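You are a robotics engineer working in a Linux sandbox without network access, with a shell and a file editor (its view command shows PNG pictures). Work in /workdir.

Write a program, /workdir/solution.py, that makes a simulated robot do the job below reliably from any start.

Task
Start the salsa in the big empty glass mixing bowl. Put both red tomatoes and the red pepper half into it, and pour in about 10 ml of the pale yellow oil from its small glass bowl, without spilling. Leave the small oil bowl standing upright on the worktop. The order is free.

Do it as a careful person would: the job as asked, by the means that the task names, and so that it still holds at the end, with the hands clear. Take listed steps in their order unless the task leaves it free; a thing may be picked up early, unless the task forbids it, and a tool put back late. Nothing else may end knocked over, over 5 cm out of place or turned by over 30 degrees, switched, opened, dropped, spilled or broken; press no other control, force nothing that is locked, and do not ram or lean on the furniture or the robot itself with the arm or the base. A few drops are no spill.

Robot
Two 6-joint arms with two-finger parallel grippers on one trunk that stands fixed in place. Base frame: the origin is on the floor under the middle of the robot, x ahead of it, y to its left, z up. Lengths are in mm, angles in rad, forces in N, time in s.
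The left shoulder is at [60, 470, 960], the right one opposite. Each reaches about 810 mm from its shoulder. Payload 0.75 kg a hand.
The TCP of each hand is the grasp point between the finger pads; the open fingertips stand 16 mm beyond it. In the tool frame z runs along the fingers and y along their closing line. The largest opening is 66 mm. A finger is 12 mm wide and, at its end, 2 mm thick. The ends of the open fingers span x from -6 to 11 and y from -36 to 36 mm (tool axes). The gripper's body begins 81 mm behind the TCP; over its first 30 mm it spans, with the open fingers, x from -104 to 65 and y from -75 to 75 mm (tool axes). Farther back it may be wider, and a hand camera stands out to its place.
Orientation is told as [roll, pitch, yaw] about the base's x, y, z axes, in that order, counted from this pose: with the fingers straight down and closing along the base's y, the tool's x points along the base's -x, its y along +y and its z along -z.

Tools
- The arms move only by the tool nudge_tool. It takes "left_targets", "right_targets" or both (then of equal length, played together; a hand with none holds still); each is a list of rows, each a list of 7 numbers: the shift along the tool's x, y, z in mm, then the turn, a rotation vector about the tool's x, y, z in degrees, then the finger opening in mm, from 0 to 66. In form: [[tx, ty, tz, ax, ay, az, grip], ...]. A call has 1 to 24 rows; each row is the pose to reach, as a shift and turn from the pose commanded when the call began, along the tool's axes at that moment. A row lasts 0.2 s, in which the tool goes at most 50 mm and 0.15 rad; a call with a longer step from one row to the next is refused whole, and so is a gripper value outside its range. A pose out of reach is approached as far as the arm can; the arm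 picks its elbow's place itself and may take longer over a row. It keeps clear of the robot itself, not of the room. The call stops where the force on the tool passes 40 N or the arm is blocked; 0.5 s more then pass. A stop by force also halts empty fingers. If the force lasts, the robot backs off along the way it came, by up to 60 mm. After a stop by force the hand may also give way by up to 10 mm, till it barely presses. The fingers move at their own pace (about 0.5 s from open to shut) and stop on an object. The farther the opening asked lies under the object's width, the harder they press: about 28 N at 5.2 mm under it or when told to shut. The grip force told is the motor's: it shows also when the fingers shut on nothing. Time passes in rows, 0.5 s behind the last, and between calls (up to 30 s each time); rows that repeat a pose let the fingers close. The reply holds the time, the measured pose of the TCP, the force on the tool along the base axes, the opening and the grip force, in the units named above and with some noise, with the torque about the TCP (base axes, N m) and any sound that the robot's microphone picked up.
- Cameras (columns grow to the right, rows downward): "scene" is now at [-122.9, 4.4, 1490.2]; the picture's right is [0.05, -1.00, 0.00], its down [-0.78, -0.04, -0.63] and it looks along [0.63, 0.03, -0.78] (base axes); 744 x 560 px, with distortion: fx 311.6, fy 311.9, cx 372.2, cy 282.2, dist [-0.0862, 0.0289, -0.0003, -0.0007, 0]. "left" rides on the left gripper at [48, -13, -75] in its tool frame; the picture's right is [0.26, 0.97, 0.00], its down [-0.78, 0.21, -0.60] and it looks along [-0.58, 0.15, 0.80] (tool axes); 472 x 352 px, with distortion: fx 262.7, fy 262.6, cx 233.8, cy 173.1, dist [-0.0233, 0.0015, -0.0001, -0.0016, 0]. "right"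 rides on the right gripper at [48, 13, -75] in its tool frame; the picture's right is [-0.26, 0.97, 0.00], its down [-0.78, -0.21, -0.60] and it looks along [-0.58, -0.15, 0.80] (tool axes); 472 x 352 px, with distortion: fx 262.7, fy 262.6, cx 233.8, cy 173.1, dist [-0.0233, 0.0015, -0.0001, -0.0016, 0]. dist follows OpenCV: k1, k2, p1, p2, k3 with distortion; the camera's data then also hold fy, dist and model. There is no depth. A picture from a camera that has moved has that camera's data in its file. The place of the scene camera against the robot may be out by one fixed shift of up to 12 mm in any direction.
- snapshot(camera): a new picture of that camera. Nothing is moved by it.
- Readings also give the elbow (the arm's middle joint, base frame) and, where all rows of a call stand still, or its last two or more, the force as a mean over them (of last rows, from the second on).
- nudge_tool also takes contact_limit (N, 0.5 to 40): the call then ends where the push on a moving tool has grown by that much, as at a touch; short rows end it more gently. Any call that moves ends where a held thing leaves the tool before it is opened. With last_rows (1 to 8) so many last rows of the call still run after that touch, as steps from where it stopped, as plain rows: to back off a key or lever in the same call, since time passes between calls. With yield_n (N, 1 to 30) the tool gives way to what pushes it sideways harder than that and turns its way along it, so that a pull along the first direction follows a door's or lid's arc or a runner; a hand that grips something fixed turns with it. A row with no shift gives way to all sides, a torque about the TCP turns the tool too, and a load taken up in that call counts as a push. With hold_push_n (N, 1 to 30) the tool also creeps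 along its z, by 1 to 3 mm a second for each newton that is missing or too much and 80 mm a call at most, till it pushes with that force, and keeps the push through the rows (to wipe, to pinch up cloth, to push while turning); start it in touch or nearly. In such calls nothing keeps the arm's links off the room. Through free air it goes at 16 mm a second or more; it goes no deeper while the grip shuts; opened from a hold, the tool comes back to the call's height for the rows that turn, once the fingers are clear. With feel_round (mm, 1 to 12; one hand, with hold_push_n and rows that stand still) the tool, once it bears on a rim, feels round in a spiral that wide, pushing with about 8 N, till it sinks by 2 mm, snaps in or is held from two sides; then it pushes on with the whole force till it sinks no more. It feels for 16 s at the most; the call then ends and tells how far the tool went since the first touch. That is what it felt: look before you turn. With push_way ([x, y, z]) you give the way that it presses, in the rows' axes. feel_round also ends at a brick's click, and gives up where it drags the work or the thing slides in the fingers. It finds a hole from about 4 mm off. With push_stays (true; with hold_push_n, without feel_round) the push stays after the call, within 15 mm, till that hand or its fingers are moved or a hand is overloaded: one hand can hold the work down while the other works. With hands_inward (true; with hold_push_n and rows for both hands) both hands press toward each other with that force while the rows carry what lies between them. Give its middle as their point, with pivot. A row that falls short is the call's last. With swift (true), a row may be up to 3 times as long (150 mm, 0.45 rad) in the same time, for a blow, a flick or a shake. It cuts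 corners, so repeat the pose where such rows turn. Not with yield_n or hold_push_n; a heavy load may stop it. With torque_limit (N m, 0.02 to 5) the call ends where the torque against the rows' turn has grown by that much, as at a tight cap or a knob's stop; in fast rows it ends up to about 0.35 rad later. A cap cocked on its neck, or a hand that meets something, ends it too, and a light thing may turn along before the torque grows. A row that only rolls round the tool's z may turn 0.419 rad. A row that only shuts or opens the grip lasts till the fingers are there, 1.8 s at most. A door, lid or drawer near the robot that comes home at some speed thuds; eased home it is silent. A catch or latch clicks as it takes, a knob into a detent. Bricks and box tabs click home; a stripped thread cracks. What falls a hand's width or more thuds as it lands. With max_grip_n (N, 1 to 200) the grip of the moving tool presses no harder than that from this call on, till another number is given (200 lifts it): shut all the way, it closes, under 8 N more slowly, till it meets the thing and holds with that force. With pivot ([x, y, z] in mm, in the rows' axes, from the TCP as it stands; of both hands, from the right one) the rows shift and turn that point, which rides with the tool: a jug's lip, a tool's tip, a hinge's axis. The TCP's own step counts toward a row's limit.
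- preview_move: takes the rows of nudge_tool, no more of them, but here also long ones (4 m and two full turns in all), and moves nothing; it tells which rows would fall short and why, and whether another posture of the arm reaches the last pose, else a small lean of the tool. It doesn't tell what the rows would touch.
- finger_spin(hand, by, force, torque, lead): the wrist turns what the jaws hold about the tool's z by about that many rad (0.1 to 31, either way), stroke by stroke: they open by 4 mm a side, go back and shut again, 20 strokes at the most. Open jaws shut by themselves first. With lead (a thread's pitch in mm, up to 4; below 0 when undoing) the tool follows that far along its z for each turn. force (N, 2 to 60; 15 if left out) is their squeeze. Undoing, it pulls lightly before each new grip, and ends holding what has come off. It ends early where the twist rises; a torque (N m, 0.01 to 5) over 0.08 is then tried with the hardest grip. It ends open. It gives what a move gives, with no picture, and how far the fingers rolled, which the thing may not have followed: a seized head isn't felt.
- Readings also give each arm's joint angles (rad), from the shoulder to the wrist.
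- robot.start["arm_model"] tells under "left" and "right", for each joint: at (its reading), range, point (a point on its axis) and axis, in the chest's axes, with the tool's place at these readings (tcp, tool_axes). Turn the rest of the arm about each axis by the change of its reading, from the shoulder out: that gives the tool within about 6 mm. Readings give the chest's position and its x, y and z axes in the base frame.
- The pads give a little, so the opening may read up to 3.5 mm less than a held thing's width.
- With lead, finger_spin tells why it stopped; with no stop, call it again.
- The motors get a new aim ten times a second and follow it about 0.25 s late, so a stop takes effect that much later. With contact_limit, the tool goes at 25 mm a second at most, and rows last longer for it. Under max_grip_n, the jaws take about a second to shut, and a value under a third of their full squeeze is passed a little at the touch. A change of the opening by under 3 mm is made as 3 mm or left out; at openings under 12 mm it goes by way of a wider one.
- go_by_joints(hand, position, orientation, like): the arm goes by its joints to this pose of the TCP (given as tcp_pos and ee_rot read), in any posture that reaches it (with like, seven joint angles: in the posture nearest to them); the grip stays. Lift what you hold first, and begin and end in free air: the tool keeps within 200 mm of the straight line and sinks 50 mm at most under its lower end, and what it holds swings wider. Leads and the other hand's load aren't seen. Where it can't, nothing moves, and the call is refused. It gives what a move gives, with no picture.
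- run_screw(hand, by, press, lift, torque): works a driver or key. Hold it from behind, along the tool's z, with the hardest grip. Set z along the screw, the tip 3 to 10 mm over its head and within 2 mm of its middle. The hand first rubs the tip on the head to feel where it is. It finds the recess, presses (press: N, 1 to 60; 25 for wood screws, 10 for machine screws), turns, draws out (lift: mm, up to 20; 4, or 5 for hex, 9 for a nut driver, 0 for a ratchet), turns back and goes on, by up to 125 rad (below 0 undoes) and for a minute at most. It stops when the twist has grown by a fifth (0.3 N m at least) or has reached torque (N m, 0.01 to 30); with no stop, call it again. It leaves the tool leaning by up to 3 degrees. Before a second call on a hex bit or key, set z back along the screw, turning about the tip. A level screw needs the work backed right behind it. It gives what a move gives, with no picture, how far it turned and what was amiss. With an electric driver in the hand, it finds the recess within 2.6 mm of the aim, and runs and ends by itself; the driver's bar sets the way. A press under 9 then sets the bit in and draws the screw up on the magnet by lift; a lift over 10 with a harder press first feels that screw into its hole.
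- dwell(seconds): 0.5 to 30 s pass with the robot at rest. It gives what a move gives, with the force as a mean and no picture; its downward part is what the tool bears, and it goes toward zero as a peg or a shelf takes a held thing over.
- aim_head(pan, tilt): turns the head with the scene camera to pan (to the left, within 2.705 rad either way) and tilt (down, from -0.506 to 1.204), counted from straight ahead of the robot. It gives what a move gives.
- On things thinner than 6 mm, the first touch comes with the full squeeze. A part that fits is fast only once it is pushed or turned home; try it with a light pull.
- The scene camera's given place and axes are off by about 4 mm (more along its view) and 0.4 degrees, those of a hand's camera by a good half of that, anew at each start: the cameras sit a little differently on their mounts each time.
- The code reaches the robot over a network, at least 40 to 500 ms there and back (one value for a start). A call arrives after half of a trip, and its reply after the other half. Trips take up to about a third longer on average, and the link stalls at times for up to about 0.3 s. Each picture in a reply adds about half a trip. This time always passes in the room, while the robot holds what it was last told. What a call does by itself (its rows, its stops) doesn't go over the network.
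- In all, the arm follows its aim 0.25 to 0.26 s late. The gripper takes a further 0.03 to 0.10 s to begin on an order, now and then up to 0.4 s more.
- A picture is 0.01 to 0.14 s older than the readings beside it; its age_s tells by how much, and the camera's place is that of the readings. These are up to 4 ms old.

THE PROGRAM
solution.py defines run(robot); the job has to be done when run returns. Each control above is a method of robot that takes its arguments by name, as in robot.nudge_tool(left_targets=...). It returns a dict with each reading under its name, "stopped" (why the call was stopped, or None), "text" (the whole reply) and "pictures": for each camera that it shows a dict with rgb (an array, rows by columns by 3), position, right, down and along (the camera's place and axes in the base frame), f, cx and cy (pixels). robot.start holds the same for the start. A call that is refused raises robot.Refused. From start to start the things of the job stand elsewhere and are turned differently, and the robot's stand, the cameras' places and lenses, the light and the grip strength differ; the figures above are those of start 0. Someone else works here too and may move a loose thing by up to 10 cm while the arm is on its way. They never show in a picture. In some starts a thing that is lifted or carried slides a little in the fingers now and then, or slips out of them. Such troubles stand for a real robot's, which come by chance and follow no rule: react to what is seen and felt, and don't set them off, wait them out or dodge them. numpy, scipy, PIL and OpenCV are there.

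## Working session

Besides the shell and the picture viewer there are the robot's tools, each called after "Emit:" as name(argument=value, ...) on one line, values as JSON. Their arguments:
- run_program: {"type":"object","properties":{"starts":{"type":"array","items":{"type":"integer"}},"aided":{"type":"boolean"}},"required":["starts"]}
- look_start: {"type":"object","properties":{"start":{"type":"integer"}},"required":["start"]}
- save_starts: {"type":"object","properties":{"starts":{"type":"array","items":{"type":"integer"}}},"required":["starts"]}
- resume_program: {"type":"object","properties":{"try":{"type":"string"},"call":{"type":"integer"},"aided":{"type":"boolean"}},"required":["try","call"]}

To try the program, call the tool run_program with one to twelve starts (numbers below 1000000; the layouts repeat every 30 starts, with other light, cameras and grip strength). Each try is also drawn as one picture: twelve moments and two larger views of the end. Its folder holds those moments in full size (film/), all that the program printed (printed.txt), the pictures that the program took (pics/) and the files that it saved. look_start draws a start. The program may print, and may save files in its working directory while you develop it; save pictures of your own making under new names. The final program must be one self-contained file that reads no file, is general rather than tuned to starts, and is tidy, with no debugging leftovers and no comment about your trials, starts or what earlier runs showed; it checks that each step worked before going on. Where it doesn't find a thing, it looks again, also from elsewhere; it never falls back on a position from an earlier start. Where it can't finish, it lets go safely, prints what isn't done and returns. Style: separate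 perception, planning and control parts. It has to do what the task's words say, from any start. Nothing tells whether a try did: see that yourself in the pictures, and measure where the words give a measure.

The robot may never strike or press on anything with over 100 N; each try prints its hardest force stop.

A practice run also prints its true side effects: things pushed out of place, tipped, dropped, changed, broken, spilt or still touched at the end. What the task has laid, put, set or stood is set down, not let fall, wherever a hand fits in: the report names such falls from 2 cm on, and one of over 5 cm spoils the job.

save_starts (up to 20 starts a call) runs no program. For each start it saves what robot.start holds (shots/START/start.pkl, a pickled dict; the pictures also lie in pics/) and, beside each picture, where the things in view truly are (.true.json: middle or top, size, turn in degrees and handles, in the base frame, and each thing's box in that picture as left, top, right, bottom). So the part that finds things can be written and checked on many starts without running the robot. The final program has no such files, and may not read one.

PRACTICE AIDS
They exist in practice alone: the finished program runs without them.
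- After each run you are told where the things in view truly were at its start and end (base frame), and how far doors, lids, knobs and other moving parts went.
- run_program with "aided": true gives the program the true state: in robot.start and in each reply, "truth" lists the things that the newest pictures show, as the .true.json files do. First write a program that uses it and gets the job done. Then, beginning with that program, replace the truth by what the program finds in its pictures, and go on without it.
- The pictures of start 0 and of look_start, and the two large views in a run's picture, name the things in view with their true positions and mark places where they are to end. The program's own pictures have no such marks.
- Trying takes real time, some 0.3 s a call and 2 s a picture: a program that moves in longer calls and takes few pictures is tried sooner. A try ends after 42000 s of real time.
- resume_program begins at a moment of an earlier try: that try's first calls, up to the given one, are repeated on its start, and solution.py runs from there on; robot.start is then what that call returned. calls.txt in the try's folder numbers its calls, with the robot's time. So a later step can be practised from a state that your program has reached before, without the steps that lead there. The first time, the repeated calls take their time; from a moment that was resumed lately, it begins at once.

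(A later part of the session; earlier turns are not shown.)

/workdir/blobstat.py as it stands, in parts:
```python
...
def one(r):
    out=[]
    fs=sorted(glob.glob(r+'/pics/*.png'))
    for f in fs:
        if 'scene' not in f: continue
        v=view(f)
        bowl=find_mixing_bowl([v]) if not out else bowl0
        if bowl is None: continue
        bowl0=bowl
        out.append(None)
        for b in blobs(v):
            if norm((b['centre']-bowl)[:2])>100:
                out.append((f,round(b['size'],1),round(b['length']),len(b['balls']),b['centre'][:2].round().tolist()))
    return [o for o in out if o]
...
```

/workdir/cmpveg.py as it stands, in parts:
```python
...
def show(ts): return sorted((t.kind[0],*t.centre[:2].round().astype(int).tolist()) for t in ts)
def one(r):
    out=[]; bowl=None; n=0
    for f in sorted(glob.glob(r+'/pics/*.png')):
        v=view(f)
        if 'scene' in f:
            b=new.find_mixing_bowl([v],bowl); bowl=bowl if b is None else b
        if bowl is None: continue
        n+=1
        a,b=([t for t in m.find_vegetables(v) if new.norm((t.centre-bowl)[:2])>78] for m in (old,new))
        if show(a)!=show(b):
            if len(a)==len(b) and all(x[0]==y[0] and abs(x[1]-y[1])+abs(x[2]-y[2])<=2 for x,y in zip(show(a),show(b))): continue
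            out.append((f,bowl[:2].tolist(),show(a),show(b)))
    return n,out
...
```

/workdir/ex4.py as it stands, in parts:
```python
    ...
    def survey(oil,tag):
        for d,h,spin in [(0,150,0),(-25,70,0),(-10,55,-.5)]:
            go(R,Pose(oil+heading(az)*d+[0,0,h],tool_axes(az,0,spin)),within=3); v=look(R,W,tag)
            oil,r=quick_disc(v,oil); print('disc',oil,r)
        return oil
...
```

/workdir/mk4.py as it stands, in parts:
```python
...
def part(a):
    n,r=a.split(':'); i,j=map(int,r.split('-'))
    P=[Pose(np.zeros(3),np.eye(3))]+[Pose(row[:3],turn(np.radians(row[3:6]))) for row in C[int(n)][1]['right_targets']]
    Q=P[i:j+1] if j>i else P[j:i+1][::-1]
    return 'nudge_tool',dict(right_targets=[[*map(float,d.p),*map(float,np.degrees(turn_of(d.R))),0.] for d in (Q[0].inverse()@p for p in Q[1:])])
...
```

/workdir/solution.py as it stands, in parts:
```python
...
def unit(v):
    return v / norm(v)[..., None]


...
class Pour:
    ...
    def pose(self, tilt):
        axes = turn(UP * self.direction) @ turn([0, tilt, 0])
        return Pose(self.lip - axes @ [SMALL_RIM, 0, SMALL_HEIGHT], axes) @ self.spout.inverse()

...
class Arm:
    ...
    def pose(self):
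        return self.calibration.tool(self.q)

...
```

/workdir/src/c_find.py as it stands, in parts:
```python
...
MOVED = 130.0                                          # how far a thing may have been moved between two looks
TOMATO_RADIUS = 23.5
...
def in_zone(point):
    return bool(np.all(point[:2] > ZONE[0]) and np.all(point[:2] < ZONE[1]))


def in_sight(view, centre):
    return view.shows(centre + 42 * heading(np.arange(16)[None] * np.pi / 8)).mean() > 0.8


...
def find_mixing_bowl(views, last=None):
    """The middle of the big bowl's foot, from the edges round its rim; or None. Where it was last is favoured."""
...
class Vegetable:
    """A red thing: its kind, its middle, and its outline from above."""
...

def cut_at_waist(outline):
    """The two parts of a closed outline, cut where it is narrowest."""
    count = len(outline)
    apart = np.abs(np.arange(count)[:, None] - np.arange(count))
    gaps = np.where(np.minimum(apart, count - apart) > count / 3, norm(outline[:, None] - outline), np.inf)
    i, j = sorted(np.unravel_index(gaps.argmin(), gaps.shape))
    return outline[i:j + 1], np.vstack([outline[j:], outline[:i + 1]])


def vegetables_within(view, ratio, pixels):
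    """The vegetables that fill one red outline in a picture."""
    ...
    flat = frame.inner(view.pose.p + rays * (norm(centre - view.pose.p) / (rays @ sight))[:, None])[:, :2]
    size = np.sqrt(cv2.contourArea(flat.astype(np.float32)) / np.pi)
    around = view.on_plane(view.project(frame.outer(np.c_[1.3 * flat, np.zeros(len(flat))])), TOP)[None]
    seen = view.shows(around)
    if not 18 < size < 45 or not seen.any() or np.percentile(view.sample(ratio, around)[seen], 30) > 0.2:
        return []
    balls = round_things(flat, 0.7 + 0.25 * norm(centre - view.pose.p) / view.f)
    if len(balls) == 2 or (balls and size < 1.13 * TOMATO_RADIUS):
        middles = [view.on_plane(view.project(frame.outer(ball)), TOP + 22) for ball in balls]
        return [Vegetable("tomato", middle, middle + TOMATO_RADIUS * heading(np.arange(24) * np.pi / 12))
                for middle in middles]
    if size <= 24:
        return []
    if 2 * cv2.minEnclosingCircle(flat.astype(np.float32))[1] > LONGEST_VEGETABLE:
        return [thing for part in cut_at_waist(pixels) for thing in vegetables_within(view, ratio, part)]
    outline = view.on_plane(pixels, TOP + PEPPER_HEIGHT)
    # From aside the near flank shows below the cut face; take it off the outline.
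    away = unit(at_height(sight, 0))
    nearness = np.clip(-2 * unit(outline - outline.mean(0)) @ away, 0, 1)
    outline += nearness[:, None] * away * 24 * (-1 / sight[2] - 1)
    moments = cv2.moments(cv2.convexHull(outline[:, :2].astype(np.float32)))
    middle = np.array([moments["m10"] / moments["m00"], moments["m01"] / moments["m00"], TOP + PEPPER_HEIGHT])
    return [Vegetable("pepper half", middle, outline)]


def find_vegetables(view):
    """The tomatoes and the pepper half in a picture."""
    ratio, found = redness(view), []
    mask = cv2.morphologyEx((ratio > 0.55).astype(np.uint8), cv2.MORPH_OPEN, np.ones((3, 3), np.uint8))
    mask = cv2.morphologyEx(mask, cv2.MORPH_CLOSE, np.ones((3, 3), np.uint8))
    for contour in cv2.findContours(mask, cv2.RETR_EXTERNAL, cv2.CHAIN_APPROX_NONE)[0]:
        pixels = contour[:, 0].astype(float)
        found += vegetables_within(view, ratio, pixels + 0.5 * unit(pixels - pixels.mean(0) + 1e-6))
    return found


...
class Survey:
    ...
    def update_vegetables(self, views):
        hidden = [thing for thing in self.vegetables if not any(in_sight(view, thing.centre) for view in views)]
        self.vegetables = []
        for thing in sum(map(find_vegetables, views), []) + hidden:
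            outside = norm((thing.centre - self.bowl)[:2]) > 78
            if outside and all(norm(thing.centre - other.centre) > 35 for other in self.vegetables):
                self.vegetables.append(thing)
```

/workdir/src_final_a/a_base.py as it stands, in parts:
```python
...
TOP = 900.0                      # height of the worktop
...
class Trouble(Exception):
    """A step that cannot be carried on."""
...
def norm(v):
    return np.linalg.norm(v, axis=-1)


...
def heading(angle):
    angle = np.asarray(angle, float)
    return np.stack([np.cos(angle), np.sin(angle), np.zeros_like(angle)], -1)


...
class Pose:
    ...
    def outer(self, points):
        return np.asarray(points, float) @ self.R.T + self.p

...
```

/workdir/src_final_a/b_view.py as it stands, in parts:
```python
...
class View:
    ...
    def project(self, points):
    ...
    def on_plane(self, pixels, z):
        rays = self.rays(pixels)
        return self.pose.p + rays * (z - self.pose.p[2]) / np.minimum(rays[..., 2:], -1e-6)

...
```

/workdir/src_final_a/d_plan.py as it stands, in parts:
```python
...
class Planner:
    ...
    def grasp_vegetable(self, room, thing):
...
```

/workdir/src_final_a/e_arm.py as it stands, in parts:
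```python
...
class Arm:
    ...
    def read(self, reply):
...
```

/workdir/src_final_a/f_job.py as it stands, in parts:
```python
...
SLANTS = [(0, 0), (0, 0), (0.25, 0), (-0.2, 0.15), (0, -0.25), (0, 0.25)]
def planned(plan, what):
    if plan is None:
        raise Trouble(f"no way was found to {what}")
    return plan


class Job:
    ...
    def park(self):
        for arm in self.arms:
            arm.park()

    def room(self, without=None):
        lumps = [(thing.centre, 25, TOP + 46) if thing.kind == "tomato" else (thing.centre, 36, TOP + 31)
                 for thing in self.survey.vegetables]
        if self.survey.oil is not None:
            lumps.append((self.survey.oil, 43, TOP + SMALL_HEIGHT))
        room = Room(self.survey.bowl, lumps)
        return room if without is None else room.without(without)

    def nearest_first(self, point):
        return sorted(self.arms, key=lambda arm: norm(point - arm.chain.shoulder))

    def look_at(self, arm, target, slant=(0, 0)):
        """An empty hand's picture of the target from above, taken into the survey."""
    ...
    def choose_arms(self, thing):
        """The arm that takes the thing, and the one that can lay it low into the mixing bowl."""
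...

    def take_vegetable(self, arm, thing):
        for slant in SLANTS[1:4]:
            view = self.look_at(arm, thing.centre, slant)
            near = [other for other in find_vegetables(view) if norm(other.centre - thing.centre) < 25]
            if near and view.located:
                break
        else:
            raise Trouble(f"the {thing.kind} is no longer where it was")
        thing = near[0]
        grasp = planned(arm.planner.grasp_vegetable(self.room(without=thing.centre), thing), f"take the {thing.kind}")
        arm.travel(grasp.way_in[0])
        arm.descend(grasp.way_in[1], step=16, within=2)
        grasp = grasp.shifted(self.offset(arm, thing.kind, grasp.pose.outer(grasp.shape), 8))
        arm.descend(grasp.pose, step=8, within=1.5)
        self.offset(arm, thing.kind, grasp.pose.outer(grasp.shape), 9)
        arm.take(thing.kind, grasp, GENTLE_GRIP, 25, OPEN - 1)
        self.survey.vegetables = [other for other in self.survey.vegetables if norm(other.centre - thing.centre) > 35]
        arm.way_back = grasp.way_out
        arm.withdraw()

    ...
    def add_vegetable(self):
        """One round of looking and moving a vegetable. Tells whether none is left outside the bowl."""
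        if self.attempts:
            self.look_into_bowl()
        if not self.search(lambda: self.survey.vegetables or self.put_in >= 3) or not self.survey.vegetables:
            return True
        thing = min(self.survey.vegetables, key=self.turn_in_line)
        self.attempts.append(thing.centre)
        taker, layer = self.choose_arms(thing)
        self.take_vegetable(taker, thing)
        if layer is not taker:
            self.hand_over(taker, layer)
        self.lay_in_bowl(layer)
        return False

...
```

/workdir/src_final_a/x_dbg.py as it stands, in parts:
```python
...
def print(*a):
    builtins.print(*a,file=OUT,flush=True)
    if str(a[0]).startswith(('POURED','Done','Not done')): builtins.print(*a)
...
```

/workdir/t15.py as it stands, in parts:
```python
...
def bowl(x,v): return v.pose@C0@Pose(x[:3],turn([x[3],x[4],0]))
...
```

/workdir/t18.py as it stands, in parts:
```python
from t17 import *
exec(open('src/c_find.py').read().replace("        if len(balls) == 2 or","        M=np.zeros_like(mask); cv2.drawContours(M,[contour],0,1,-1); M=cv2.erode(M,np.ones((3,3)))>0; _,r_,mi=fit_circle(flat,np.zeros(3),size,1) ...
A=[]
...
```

```bash
cd /workdir && python3 - <<'E'
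p='src/c_find.py'; s=open(p).read()
s=s.replace('''        middles = [view.on_plane(view.project(frame.outer(ball)), TOP + 22) for ball in balls]
        return [Vegetable("tomato", middle, middle + TOMATO_RADIUS * heading(np.arange(24) * np.pi / 12))
                for middle in middles]
''','''        return [tomato_at(view, view.project(frame.outer(ball))) for ball in balls]
''')
s=s.replace('''        return [thing for part in cut_at_waist(pixels) for thing in vegetables_within(view, ratio, part)]
''','''        # Glints can spoil a part's roundness, so a part that is too small for the pepper half counts as a tomato.
        return [thing for part in cut_at_waist(pixels)
                for thing in vegetables_within(view, ratio, part) or [tomato_at(view, part.mean(0))]]
''')
s=s.replace('''def cut_at_waist(outline):''','''def tomato_at(view, pixel):
    middle = view.on_plane(pixel, TOP + 22)
    return Vegetable("tomato", middle, middle + TOMATO_RADIUS * heading(np.arange(24) * np.pi / 12))


def cut_at_waist(outline):''')
s=s.replace('''        for thing in sum(map(find_vegetables, views), []) + hidden:
            outside = norm((thing.centre - self.bowl)[:2]) > 78
            if outside and all(norm(thing.centre - other.centre) > 35 for other in self.vegetables):
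                self.vegetables.append(thing)
''','''        for thing in self.outside_bowl(sum(map(find_vegetables, views), []) + hidden):
            if all(norm(thing.centre - other.centre) > 35 for other in self.vegetables):
                self.vegetables.append(thing)

    def outside_bowl(self, things):
        return [thing for thing in things if norm((thing.centre - self.bowl)[:2]) > 78]
''')
open(p,'w').write(s)

p='src/f_job.py'; s=open(p).read()
old=s[s.index('    def take_vegetable(self, arm, thing):'):s.index('        grasp = planned(arm.planner.grasp_vegetable(self.room(without=thing.centre), thing), f"take the')]
new='''    def look_closely(self, arm, thing):
        """The vegetable nearest to this one's place, as the hand's camera sees it when it is aimed right at it."""
        for slant in SLANTS[:4]:
            view, place = self.look_at(arm, thing.centre, slant), thing.centre
            seen = self.survey.outside_bowl(find_vegetables(view)) if view.located else []
            seen = [other for other in seen if norm(other.centre - place) < MOVED]
            thing = min(seen, key=lambda other: norm(other.centre - place), default=thing)
            if seen and norm(thing.centre - place) < 25:
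                return thing
        raise Trouble(f"the {thing.kind} is no longer where it was")

    def take_vegetable(self, arm, thing):
'''
s=s.replace(old,new)
s=s.replace('''        taker, layer = self.choose_arms(thing)
        self.take_vegetable(taker, thing)
''','''        looker = self.nearest_first(thing.centre)[0]
        thing = self.look_closely(looker, thing)
        taker, layer = self.choose_arms(thing)
        if taker is not looker:
            looker.park()
            thing = self.look_closely(taker, thing)
        self.take_vegetable(taker, thing)
''')
open(p,'w').write(s)
E
diff -r src_final_a src; cat > endparts.py <<'E'
from cmpveg import *
for r in sorted(glob.glob('runs/08[234]*')):
    fs=sorted(glob.glob(r+'/pics/*_scene.png'))
    v=view(fs[-1]); bowl=new.find_mixing_bowl([v])
    h=sorted(glob.glob(r+'/pics/*_left.png')+glob.glob(r+'/pics/*_right.png'))[-1]
    print(r,*[[(t.kind[0],round(float(new.norm((t.centre-bowl)[:2])))) for t in m.find_vegetables(v)] for m in (old,new)],'hand',[(t.kind[0],round(float(new.norm((t.centre-bowl)[:2])))) for t in new.find_vegetables(view(h))])
for f in sorted(glob.glob('runs/082_start97/pics/*_scene.png'))[:12]: print(f,show(new.find_vegetables(view(f))))
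E
python3 endparts.py
```

```text
diff -r src_final_a/c_find.py src/c_find.py
8a9
> LONGEST_VEGETABLE = 82.0                               # a longer red outline belongs to two things
177a179,225
> def tomato_at(view, pixel):
>     middle = view.on_plane(pixel, TOP + 22)
>     return Vegetable("tomato", middle, middle + TOMATO_RADIUS * heading(np.arange(24) * np.pi / 12))
> 
> 
> def cut_at_waist(outline):
>     """The two parts of a closed outline, cut where it is narrowest."""
>     count = len(outline)
>     apart = np.abs(np.arange(count)[:, None] - np.arange(count))
>     gaps = np.where(np.minimum(apart, count - apart) > count / 3, norm(outline[:, None] - outline), np.inf)
>     i, j = sorted(np.unravel_index(gaps.argmin(), gaps.shape))
>     return outline[i:j + 1], np.vstack([outline[j:], outline[:i + 1]])
> 
> 
> def vegetables_within(view, ratio, pixels):
>     """The vegetables that fill one red outline in a picture."""
>     centre = view.on_plane(pixels.mean(0), TOP + 22)
>     if len(pixels) < 16 or not in_zone(centre):
>         return []
>     # The outline as seen square on, in mm at the thing's distance.
>     frame, rays = facing(view, centre), view.rays(pixels)
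>     sight = frame.R[:, 2]
>     flat = frame.inner(view.pose.p + rays * (norm(centre - view.pose.p) / (rays @ sight))[:, None])[:, :2]
>     size = np.sqrt(cv2.contourArea(flat.astype(np.float32)) / np.pi)
>     around = view.on_plane(view.project(frame.outer(np.c_[1.3 * flat, np.zeros(len(flat))])), TOP)[None]
>     seen = view.shows(around)
>     if not 18 < size < 45 or not seen.any() or np.percentile(view.sample(ratio, around)[seen], 30) > 0.2:
>         return []
>     balls = round_things(flat, 0.7 + 0.25 * norm(centre - view.pose.p) / view.f)
>     if len(balls) == 2 or (balls and size < 1.13 * TOMATO_RADIUS):
>         return [tomato_at(view, view.project(frame.outer(ball))) for ball in balls]
>     if size <= 24:
>         return []
>     if 2 * cv2.minEnclosingCircle(flat.astype(np.float32))[1] > LONGEST_VEGETABLE:
>         # Glints can spoil a part's roundness, so a part that is too small for the pepper half counts as a tomato.
>         return [thing for part in cut_at_waist(pixels)
>                 for thing in vegetables_within(view, ratio, part) or [tomato_at(view, part.mean(0))]]
>     outline = view.on_plane(pixels, TOP + PEPPER_HEIGHT)
>     # From aside the near flank shows below the cut face; take it off the outline.
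>     away = unit(at_height(sight, 0))
>     nearness = np.clip(-2 * unit(outline - outline.mean(0)) @ away, 0, 1)
>     outline += nearness[:, None] * away * 24 * (-1 / sight[2] - 1)
>     moments = cv2.moments(cv2.convexHull(outline[:, :2].astype(np.float32)))
>     middle = np.array([moments["m10"] / moments["m00"], moments["m01"] / moments["m00"], TOP + PEPPER_HEIGHT])
>     return [Vegetable("pepper half", middle, outline)]
> 
> 
185,211c233
<         centre = view.on_plane(pixels.mean(0), TOP + 22)
<         if len(pixels) < 16 or not in_zone(centre):
<             continue
<         pixels += 0.5 * unit(pixels - pixels.mean(0) + 1e-6)
<         # The outline as seen square on, in mm at the thing's distance.
<         frame, rays = facing(view, centre), view.rays(pixels)
<         sight = frame.R[:, 2]
<         flat = frame.inner(view.pose.p + rays * (norm(centre - view.pose.p) / (rays @ sight))[:, None])[:, :2]
<         size = np.sqrt(cv2.contourArea(flat.astype(np.float32)) / np.pi)
<         around = view.on_plane(view.project(frame.outer(np.c_[1.3 * flat, np.zeros(len(flat))])), TOP)[None]
<         seen = view.shows(around)
<         if not 18 < size < 45 or not seen.any() or np.percentile(view.sample(ratio, around)[seen], 30) > 0.2:
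<             continue
<         balls = round_things(flat, 0.7 + 0.25 * norm(centre - view.pose.p) / view.f)
<         if len(balls) == 2 or (balls and size < 1.13 * TOMATO_RADIUS):
<             for ball in balls:
<                 middle = view.on_plane(view.project(frame.outer(ball)), TOP + 22)
<                 found.append(Vegetable("tomato", middle, middle + TOMATO_RADIUS * heading(np.arange(24) * np.pi / 12)))
<         elif size > 24:
<             outline = view.on_plane(pixels, TOP + PEPPER_HEIGHT)
<             # From aside the near flank shows below the cut face; take it off the outline.
<             away = unit(at_height(sight, 0))
<             nearness = np.clip(-2 * unit(outline - outline.mean(0)) @ away, 0, 1)
<             outline += nearness[:, None] * away * 24 * (-1 / sight[2] - 1)
<             moments = cv2.moments(cv2.convexHull(outline[:, :2].astype(np.float32)))
<             middle = np.array([moments["m10"] / moments["m00"], moments["m01"] / moments["m00"], TOP + PEPPER_HEIGHT])
<             found.append(Vegetable("pepper half", middle, outline))
---
>         found += vegetables_within(view, ratio, pixels + 0.5 * unit(pixels - pixels.mean(0) + 1e-6))
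286,288c308,309
<         for thing in sum(map(find_vegetables, views), []) + hidden:
<             outside = norm((thing.centre - self.bowl)[:2]) > 78
<             if outside and all(norm(thing.centre - other.centre) > 35 for other in self.vegetables):
---
>         for thing in self.outside_bowl(sum(map(find_vegetables, views), []) + hidden):
>             if all(norm(thing.centre - other.centre) > 35 for other in self.vegetables):
289a311,313
> 
>     def outside_bowl(self, things):
>         return [thing for thing in things if norm((thing.centre - self.bowl)[:2]) > 78]
diff -r src_final_a/f_job.py src/f_job.py
217a218,228
>     def look_closely(self, arm, thing):
>         """The vegetable nearest to this one's place, as the hand's camera sees it when it is aimed right at it."""
>         for slant in SLANTS[:4]:
>             view, place = self.look_at(arm, thing.centre, slant), thing.centre
>             seen = self.survey.outside_bowl(find_vegetables(view)) if view.located else []
>             seen = [other for other in seen if norm(other.centre - place) < MOVED]
>             thing = min(seen, key=lambda other: norm(other.centre - place), default=thing)
>             if seen and norm(thing.centre - place) < 25:
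>                 return thing
>         raise Trouble(f"the {thing.kind} is no longer where it was")
> 
219,226d229
<         for slant in SLANTS[1:4]:
<             view = self.look_at(arm, thing.centre, slant)
<             near = [other for other in find_vegetables(view) if norm(other.centre - thing.centre) < 25]
<             if near and view.located:
<                 break
<         else:
<             raise Trouble(f"the {thing.kind} is no longer where it was")
<         thing = near[0]
282a286,287
>         looker = self.nearest_first(thing.centre)[0]
>         thing = self.look_closely(looker, thing)
283a289,291
>         if taker is not looker:
>             looker.park()
>             thing = self.look_closely(taker, thing)
runs/082_start86 [('p', 31)] [('t', 11), ('t', 57), ('p', 43)] hand []
runs/082_start87 [('p', 17)] [('p', 18), ('t', 53), ('p', 41)] hand []
runs/082_start88 [('p', 13)] [('t', 47), ('t', 52), ('p', 20)] hand []
runs/082_start89 [] [] hand []
runs/082_start90 [('p', 9)] [('p', 29), ('t', 43), ('p', 33)] hand []
runs/082_start91 [] [] hand [('t', 58), ('t', 54), ('p', 7)]
runs/082_start92 [('p', 2)] [('p', 31), ('t', 53), ('p', 19)] hand []
runs/082_start93 [('p', 19)] [('t', 35), ('p', 33)] hand []
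runs/082_start94 [('p', 19)] [('t', 46), ('t', 47), ('p', 26)] hand [('t', 50), ('t', 43), ('p', 22)]
runs/082_start95 [('p', 7)] [('t', 47), ('t', 45), ('p', 16)] hand []
runs/082_start96 [('p', 10)] [('t', 48), ('t', 37), ('t', 59), ('p', 19)] hand []
runs/082_start97 [('p', 4)] [('t', 41), ('t', 53), ('t', 49), ('t', 39), ('t', 27), ('t', 38), ('t', 13)] hand []
runs/083_start100 [('p', 16)] [('t', 45), ('t', 56), ('t', 51), ('p', 9)] hand []
runs/083_start101 [('p', 4)] [('t', 43), ('p', 13)] hand []
runs/083_start102 [('p', 11)] [('t', 37), ('t', 26), ('p', 35)] hand []
runs/083_start103 [('p', 20)] [('t', 35), ('t', 35), ('p', 46)] hand []
runs/083_start104 [('p', 11)] [('t', 39), ('t', 43), ('p', 22)] hand []
runs/083_start105 [('p', 13)] [('t', 51), ('p', 49), ('t', 27), ('p', 31)] hand [('t', 43), ('p', 32), ('t', 35)]
runs/083_start106 [('p', 15)] [('t', 37), ('t', 57), ('t', 28)] hand []
runs/083_start98 [('p', 5)] [('t', 41), ('t', 47), ('p', 16)] hand []
runs/083_start99 [('p', 27)] [('t', 26), ('t', 56), ('p', 41)] hand []
runs/084_start107 [] [] hand []
runs/084_start108 [('p', 8)] [('t', 33), ('t', 54), ('p', 27)] hand []
runs/084_start109 [('p', 15)] [('t', 54), ('p', 7)] hand []
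runs/084_start110 [('p', 18)] [('t', 33), ('p', 21)] hand []
runs/084_start111 [('p', 14)] [('t', 58), ('p', 27), ('p', 33)] hand []
runs/084_start112 [('p', 22)] [('t', 30), ('t', 53), ('p', 34)] hand []
runs/084_start113 [('p', 22)] [('t', 34), ('t', 55), ('t', 80), ('p', 25)] hand []
runs/084_start114 [('p', 9)] [('t', 44), ('t', 52), ('t', 49), ('t', 38), ('p', 5)] hand []
runs/084_start115 [('p', 28)] [('t', 31), ('t', 48), ('p', 49)] hand [('t', 39), ('t', 27), ('p', 45)]
runs/082_start97/pics/000_scene.png [('p', 432, -115), ('t', 462, 308), ('t', 531, 315)]
runs/082_start97/pics/002_scene.png [('p', 433, -116), ('t', 456, 307), ('t', 529, 314)]
runs/082_start97/pics/005_scene.png [('p', 433, -116), ('t', 456, 307), ('t', 528, 314)]
runs/082_start97/pics/008_scene.png [('p', 433, -116), ('t', 456, 307), ('t', 529, 314)]
runs/082_start97/pics/011_scene.png [('p', 433, -116), ('t', 456, 307), ('t', 529, 314)]
runs/082_start97/pics/028_scene.png [('p', 434, -116), ('t', 456, 307), ('t', 528, 314)]
runs/082_start97/pics/032_scene.png [('p', 433, -116), ('t', 456, 307), ('t', 528, 314)]
runs/082_start97/pics/050_scene.png [('p', 433, -116), ('t', 456, 307), ('t', 529, 314)]
runs/082_start97/pics/053_scene.png [('p', 433, -116), ('t', 456, 307), ('t', 529, 315)]
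runs/082_start97/pics/055_scene.png [('p', 433, -116), ('t', 456, 307), ('t', 529, 314)]
runs/082_start97/pics/058_scene.png [('p', 433, -116), ('t', 461, 308), ('t', 529, 314)]
runs/082_start97/pics/077_scene.png [('t', 461, 308), ('t', 529, 314)]
```

```bash
cd /workdir && python3 - <<'E'
p='src/c_find.py'; s=open(p).read()
def rep(a,b):
    global s
    assert s.count(a)==1,a
    s=s.replace(a,b)
rep('''def in_sight(view, centre):''','''def lies_loose(point, bowl):
    return in_zone(point) and norm((point - bowl)[:2]) > 78


def in_sight(view, centre):''')
rep('''    centre = view.on_plane(pixels.mean(0), TOP + 22)
    if len(pixels) < 16 or not in_zone(centre):
        return []
    # The outline''','''    centre = view.on_plane(pixels.mean(0), TOP + 22)
    # The outline''')
rep('''def find_vegetables(view):
    """The tomatoes and the pepper half in a picture."""''','''def find_vegetables(view, bowl):
    """The tomatoes and the pepper half that a picture shows outside the mixing bowl."""''')
rep('''        found += vegetables_within(view, ratio, pixels + 0.5 * unit(pixels - pixels.mean(0) + 1e-6))
    return found
''','''        if len(pixels) >= 16 and lies_loose(view.on_plane(pixels.mean(0), TOP + 22), bowl):
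            found += vegetables_within(view, ratio, pixels + 0.5 * unit(pixels - pixels.mean(0) + 1e-6))
    return [thing for thing in found if lies_loose(thing.centre, bowl)]
''')
rep('''        for thing in self.outside_bowl(sum(map(find_vegetables, views), []) + hidden):
            if all(norm(thing.centre - other.centre) > 35 for other in self.vegetables):
                self.vegetables.append(thing)

    def outside_bowl(self, things):
        return [thing for thing in things if norm((thing.centre - self.bowl)[:2]) > 78]
''','''        for thing in [thing for view in views for thing in find_vegetables(view, self.bowl)] + hidden:
            new = all(norm(thing.centre - other.centre) > 35 for other in self.vegetables)
            if new and lies_loose(thing.centre, self.bowl):
                self.vegetables.append(thing)
''')
open(p,'w').write(s)
p='src/f_job.py'; s=open(p).read()
rep('''            seen = self.survey.outside_bowl(find_vegetables(view)) if view.located else []
''','''            seen = find_vegetables(view, self.survey.bowl) if view.located else []
''')
open(p,'w').write(s)
E
grep -n "find_vegetables" src/*.py
python3 - <<'E'
import re
s=open('/workdir/cmpveg.py').read()
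s=s.replace("a,b=([t for t in m.find_vegetables(v) if new.norm((t.centre-bowl)[:2])>78] for m in (old,new))","a=[t for t in old.find_vegetables(v) if new.norm((t.centre-bowl)[:2])>78]; b=new.find_vegetables(v,bowl)")
s=s.replace("""    for f in sorted(glob.glob(r+'/pics/*.png')):
        v=view(f)
""","""    fs=sorted(glob.glob(r+'/pics/*.png'))
    for k,f in enumerate(fs):
        v=view(f)
        if 'scene' not in f and (v.pose.p[2]<1080 or v.pose.R[2,2]>-0.8): continue
""")
open('/workdir/cmpveg.py','w').write(s)
E
time python3 cmpveg.py; ./build.sh; python3 -m pyflakes solution.py 2>&1 | head; awk 'length>120' solution.py
```

```text
src/c_find.py:228:def find_vegetables(view, bowl):
src/c_find.py:311:        for thing in [thing for view in views for thing in find_vegetables(view, self.bowl)] + hidden:
src/f_job.py:222:            seen = find_vegetables(view, self.survey.bowl) if view.located else []
1212 pictures
runs/082_start86/pics/136_scene.png [496.0, -2.0] [('p', 575, -21)] []
runs/082_start93/pics/087_right.png [574.0, -54.0] [('p', 440, 118)] [('p', 473, 116), ('t', 401, 127), ('t', 439, 74)]
runs/082_start93/pics/089_right.png [574.0, -54.0] [('p', 443, 110)] [('p', 479, 107), ('t', 401, 114), ('t', 444, 61)]
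runs/082_start93/pics/096_right.png [574.0, -54.0] [('p', 468, 68)] [('p', 470, 54), ('t', 435, 18), ('t', 465, 100), ('t', 492, 111)]
runs/082_start93/pics/141_right.png [574.0, -54.0] [('p', 447, 95)] [('p', 477, 92), ('t', 410, 107), ('t', 443, 54)]
runs/082_start93/pics/143_right.png [574.0, -54.0] [('p', 446, 88)] [('p', 472, 70), ('t', 406, 93), ('t', 439, 41), ('t', 491, 115)]
runs/082_start93/pics/147_right.png [574.0, -54.0] [('p', 435, 65)] [('p', 466, 42), ('t', 385, 51), ('t', 431, 12), ('t', 461, 85), ('t', 486, 97)]
runs/082_start97/pics/000_scene.png [398.0, 96.0] [('p', 432, -115), ('p', 494, 311)] [('p', 432, -115), ('t', 462, 308), ('t', 531, 315)]
runs/082_start97/pics/002_scene.png [398.0, 96.0] [('p', 433, -116), ('p', 493, 311)] [('p', 433, -116), ('t', 456, 307), ('t', 529, 314)]
runs/082_start97/pics/005_scene.png [398.0, 96.0] [('p', 433, -116), ('p', 493, 311)] [('p', 433, -116), ('t', 456, 307), ('t', 528, 314)]
runs/082_start97/pics/008_scene.png [398.0, 96.0] [('p', 433, -116), ('p', 493, 311)] [('p', 433, -116), ('t', 456, 307), ('t', 529, 314)]
runs/082_start97/pics/011_scene.png [398.0, 96.0] [('p', 433, -116), ('p', 493, 311)] [('p', 433, -116), ('t', 456, 307), ('t', 529, 314)]
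runs/082_start97/pics/028_scene.png [396.0, 96.0] [('p', 434, -116), ('p', 493, 311)] [('p', 434, -116), ('t', 456, 307), ('t', 528, 314)]
runs/082_start97/pics/032_scene.png [396.0, 96.0] [('p', 433, -116), ('p', 493, 311)] [('p', 433, -116), ('t', 456, 307), ('t', 528, 314)]
runs/082_start97/pics/050_scene.png [398.0, 96.0] [('p', 433, -116), ('p', 493, 311)] [('p', 433, -116), ('t', 456, 307), ('t', 529, 314)]
runs/082_start97/pics/053_scene.png [398.0, 96.0] [('p', 433, -116), ('p', 493, 311)] [('p', 433, -116), ('t', 456, 307), ('t', 529, 315)]
runs/082_start97/pics/055_scene.png [398.0, 96.0] [('p', 433, -116), ('p', 493, 311)] [('p', 433, -116), ('t', 456, 307), ('t', 529, 314)]
runs/082_start97/pics/079_scene.png [396.0, 96.0] [('p', 493, 311)] [('t', 456, 307), ('t', 529, 314)]
runs/082_start97/pics/090_scene.png [398.0, 96.0] [('p', 493, 311)] [('t', 456, 307), ('t', 529, 314)]
runs/082_start97/pics/093_scene.png [398.0, 96.0] [('p', 493, 311)] [('t', 456, 307), ('t', 528, 314)]
runs/082_start97/pics/096_scene.png [398.0, 96.0] [('p', 493, 311)] [('t', 456, 307), ('t', 528, 314)]
runs/082_start97/pics/109_scene.png [398.0, 96.0] [('p', 493, 311)] [('t', 456, 307), ('t', 528, 314)]
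runs/083_start102/pics/128_scene.png [356.0, -20.0] [('p', 487, -95)] [('p', 475, -89), ('t', 528, -112)]
runs/083_start103/pics/110_right.png [428.0, -102.0] [('p', 401, 44)] [('p', 433, 47), ('t', 361, 44), ('t', 404, 2)]
runs/083_start103/pics/115_right.png [428.0, -102.0] [('p', 399, 43)] [('p', 429, 34), ('t', 357, 30), ('t', 405, -10), ('t', 438, 87)]
runs/083_start103/pics/117_right.png [428.0, -102.0] [('p', 421, -23)] [('p', 423, -18), ('t', 395, -19), ('t', 403, 2), ('t', 412, 19), ('t', 434, 36), ('t', 435, 13), ('t', 451, -18)]
runs/083_start103/pics/158_scene.png [430.0, -102.0] [('p', 599, -136)] [('p', 603, -132), ('t', 562, -156), ('t', 630, -142)]
runs/083_start105/pics/114_right.png [414.0, -86.0] [('p', 402, 53)] [('p', 435, 46), ('t', 362, 50), ('t', 407, 3), ('t', 438, 101)]
runs/083_start105/pics/118_right.png [414.0, -86.0] [('p', 397, 44)] [('p', 431, 32), ('t', 349, 42), ('t', 394, -9), ('t', 432, 94)]
runs/083_start106/pics/118_right.png [440.0, -100.0] [('p', 377, -2)] [('p', 407, 1), ('t', 339, -2), ('t', 379, -44)]
runs/083_start106/pics/121_right.png [440.0, -100.0] [('p', 373, -8)] [('p', 406, -15), ('t', 331, -12), ('t', 376, -53), ('t', 402, 37)]
runs/083_start106/pics/126_right.png [440.0, -100.0] [('p', 368, -36)] [('t', 317, -57), ('t', 403, 17)]
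runs/084_start108/pics/137_scene.png [412.0, 22.0] [('p', 570, -37)] [('p', 583, -42), ('t', 530, -21)]
runs/084_start110/pics/088_right.png [532.0, -58.0] [('p', 429, 89)] [('p', 459, 83), ('t', 382, 118), ('t', 395, 62), ('t', 441, 39), ('t', 464, 134)]
runs/084_start110/pics/091_right.png [532.0, -58.0] [('p', 426, 70)] [('p', 457, 63), ('t', 380, 64), ('t', 425, 22), ('t', 460, 120)]
runs/084_start110/pics/134_right.png [534.0, -60.0] [('p', 430, 88)] [('p', 462, 82), ('t', 391, 81), ('t', 434, 37), ('t', 462, 131)]
runs/084_start110/pics/137_right.png [534.0, -60.0] [('p', 430, 84)] [('p', 464, 72), ('t', 383, 78), ('t', 428, 30), ('t', 464, 134)]
runs/084_start110/pics/143_right.png [534.0, -60.0] [('p', 450, 35)] [('p', 456, 30), ('t', 424, -16), ('t', 427, 22), ('t', 433, 47), ('t', 435, 55), ('t', 458, 98), ('t', 469, -3), ('t', 477, 69), ('t', 484, 31), ('t', 485, 66)]
runs/084_start111/pics/113_right.png [412.0, -86.0] [('p', 378, 29)] [('p', 407, 21), ('t', 337, 34), ('t', 375, -15), ('t', 405, 75)]
runs/084_start111/pics/116_right.png [412.0, -86.0] [('p', 374, 18)] [('p', 405, 13), ('t', 330, 15), ('t', 402, 67)]
runs/084_start111/pics/157_scene.png [414.0, -86.0] [('p', 593, -93)] [('p', 575, -94), ('t', 639, -100)]
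runs/084_start112/pics/112_right.png [480.0, -122.0] [('p', 409, 65)] [('p', 441, 58), ('t', 366, 59), ('t', 413, 11), ('t', 446, 118)]
runs/084_start112/pics/114_right.png [480.0, -122.0] [('p', 406, 43)] [('p', 438, 32), ('t', 358, 39), ('t', 400, -8), ('t', 444, 93)]
runs/084_start112/pics/121_right.png [480.0, -122.0] [('p', 396, -3)] [('p', 432, -9), ('t', 342, -28), ('t', 397, -56), ('t', 406, 5), ('t', 435, 55)]
runs/084_start112/pics/161_scene.png [482.0, -120.0] [('p', 635, -219)] [('p', 642, -230), ('t', 607, -188)]
1643 solution.py
python3.13: No module named pyflakes
real	3m31.264s
user	6m4.087s
sys	0m21.968s
```

Emit:
run_program(starts=[97,88,110])

```text
start 97: the program ran to its end; ended at 238 s after 131 calls; force stops 0; side effects: none; picture: runs/086_start97/film.png
truly, at the start (base frame, mm): tomato middle [452.0, 299.0, 923.0]; glass mixing bowl middle [392.0, 88.0, 949.0], turned -84.0 degrees; tomato middle [522.0, 306.0, 921.0]; red pepper half middle [426.0, -119.0, 916.0], turned 173.0 degrees; oil bowl middle [377.0, -296.0, 919.0], turned 84.0 degrees; speckled worktop top [690.0, 0.0, 900.0], turned -90.0 degrees; teaspoon middle [410.0, 700.0, 907.0], turned -82.0 degrees; pastry brush middle [490.0, 720.0, 906.0], turned -75.0 degrees; kitchen scale middle [490.0, -720.0, 909.0], turned -86.0 degrees; kitchen scale tare button middle [408.0, -781.0, 919.0], slid to -0.0 (shut 0.0, open 2.0)
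truly, at the end (base frame, mm): tomato middle [387.0, 49.0, 928.0]; glass mixing bowl middle [392.0, 88.0, 949.0], turned -84.0 degrees; tomato middle [370.0, 99.0, 926.0]; red pepper half middle [426.0, 98.0, 921.0], turned 100.0 degrees; oil bowl middle [378.0, -298.0, 919.0], turned 78.0 degrees; speckled worktop top [690.0, 0.0, 900.0], turned -90.0 degrees; teaspoon middle [410.0, 700.0, 907.0], turned -82.0 degrees; pastry brush middle [490.0, 720.0, 906.0], turned -75.0 degrees; kitchen scale middle [490.0, -720.0, 909.0], turned -86.0 degrees; kitchen scale tare button middle [408.0, -781.0, 919.0], slid to -0.0 (shut 0.0, open 2.0)
truly, parts that move: kitchen scale tare button slides from 0 (shut) to 2 (open) mm: -0 at the start, -0 to -0 on the way, -0 at the end
Done, with 10.5 ml of oil.

start 88: the program ran to its end; ended at 277 s after 153 calls; force stops 0; side effects: spilled 4 ml or g; something was spilt; picture: runs/086_start88/film.png
truly, at the start (base frame, mm): tomato middle [382.0, 246.0, 923.0]; glass mixing bowl middle [412.0, -38.0, 949.0], turned 28.0 degrees; tomato middle [477.0, 215.0, 921.0]; red pepper half middle [339.0, -320.0, 916.0], turned -88.0 degrees; oil bowl middle [481.0, -351.0, 919.0], turned 61.0 degrees; speckled worktop top [740.0, -50.0, 900.0], turned -90.0 degrees; teaspoon middle [460.0, 650.0, 907.0], turned -82.0 degrees; pastry brush middle [540.0, 670.0, 906.0], turned -75.0 degrees
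truly, at the end (base frame, mm): tomato middle [402.0, -79.0, 929.0]; glass mixing bowl middle [412.0, -38.0, 949.0], turned 28.0 degrees; tomato middle [439.0, -47.0, 927.0]; red pepper half middle [393.0, -22.0, 921.0], turned 38.0 degrees; oil bowl middle [456.0, -301.0, 919.0], turned 68.0 degrees; speckled worktop top [740.0, -50.0, 900.0], turned -90.0 degrees; teaspoon middle [460.0, 650.0, 907.0], turned -82.0 degrees; pastry brush middle [540.0, 670.0, 906.0], turned -75.0 degrees
truly, parts that move: left middle cupboard door turns from 0 (shut) to 108 (open) degrees: 0 at the start, 0 to 0 on the way, 0 at the end; top pan unit pan drawer slides from 0 (shut) to 475 (open) mm: 0 at the start, 0 to 0 on the way, 0 at the end; kitchen scale tare button slides from 0 (shut) to 2 (open) mm: -0 at the start, -0 to -0 on the way, -0 at the end
Trying again: the oil bowl slipped out of the right hand.
Trying again: the pepper half is no longer where it was.
Done, with 9.9 ml of oil.

start 110: the program ran to its end; ended at 311 s after 150 calls; force stops 0; side effects: none; picture: runs/086_start110/film.png
truly, at the start (base frame, mm): tomato middle [589.0, 298.0, 923.0]; glass mixing bowl middle [526.0, -58.0, 949.0], turned 60.0 degrees; tomato middle [515.0, 214.0, 921.0]; red pepper half middle [489.0, -313.0, 916.0], turned 81.0 degrees; oil bowl middle [600.0, -308.0, 919.0], turned -47.0 degrees; speckled worktop top [840.0, 0.0, 900.0], turned -90.0 degrees; teaspoon middle [560.0, 700.0, 907.0], turned -82.0 degrees
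truly, at the end (base frame, mm): tomato middle [550.0, -33.0, 926.0]; glass mixing bowl middle [526.0, -58.0, 949.0], turned 60.0 degrees; tomato middle [497.0, -33.0, 928.0]; red pepper half middle [518.0, -83.0, 923.0], turned -167.0 degrees; oil bowl middle [602.0, -311.0, 919.0], turned -56.0 degrees; speckled worktop top [840.0, 0.0, 900.0], turned -90.0 degrees; teaspoon middle [560.0, 700.0, 907.0], turned -82.0 degrees
Done, with 10.3 ml of oil.
```

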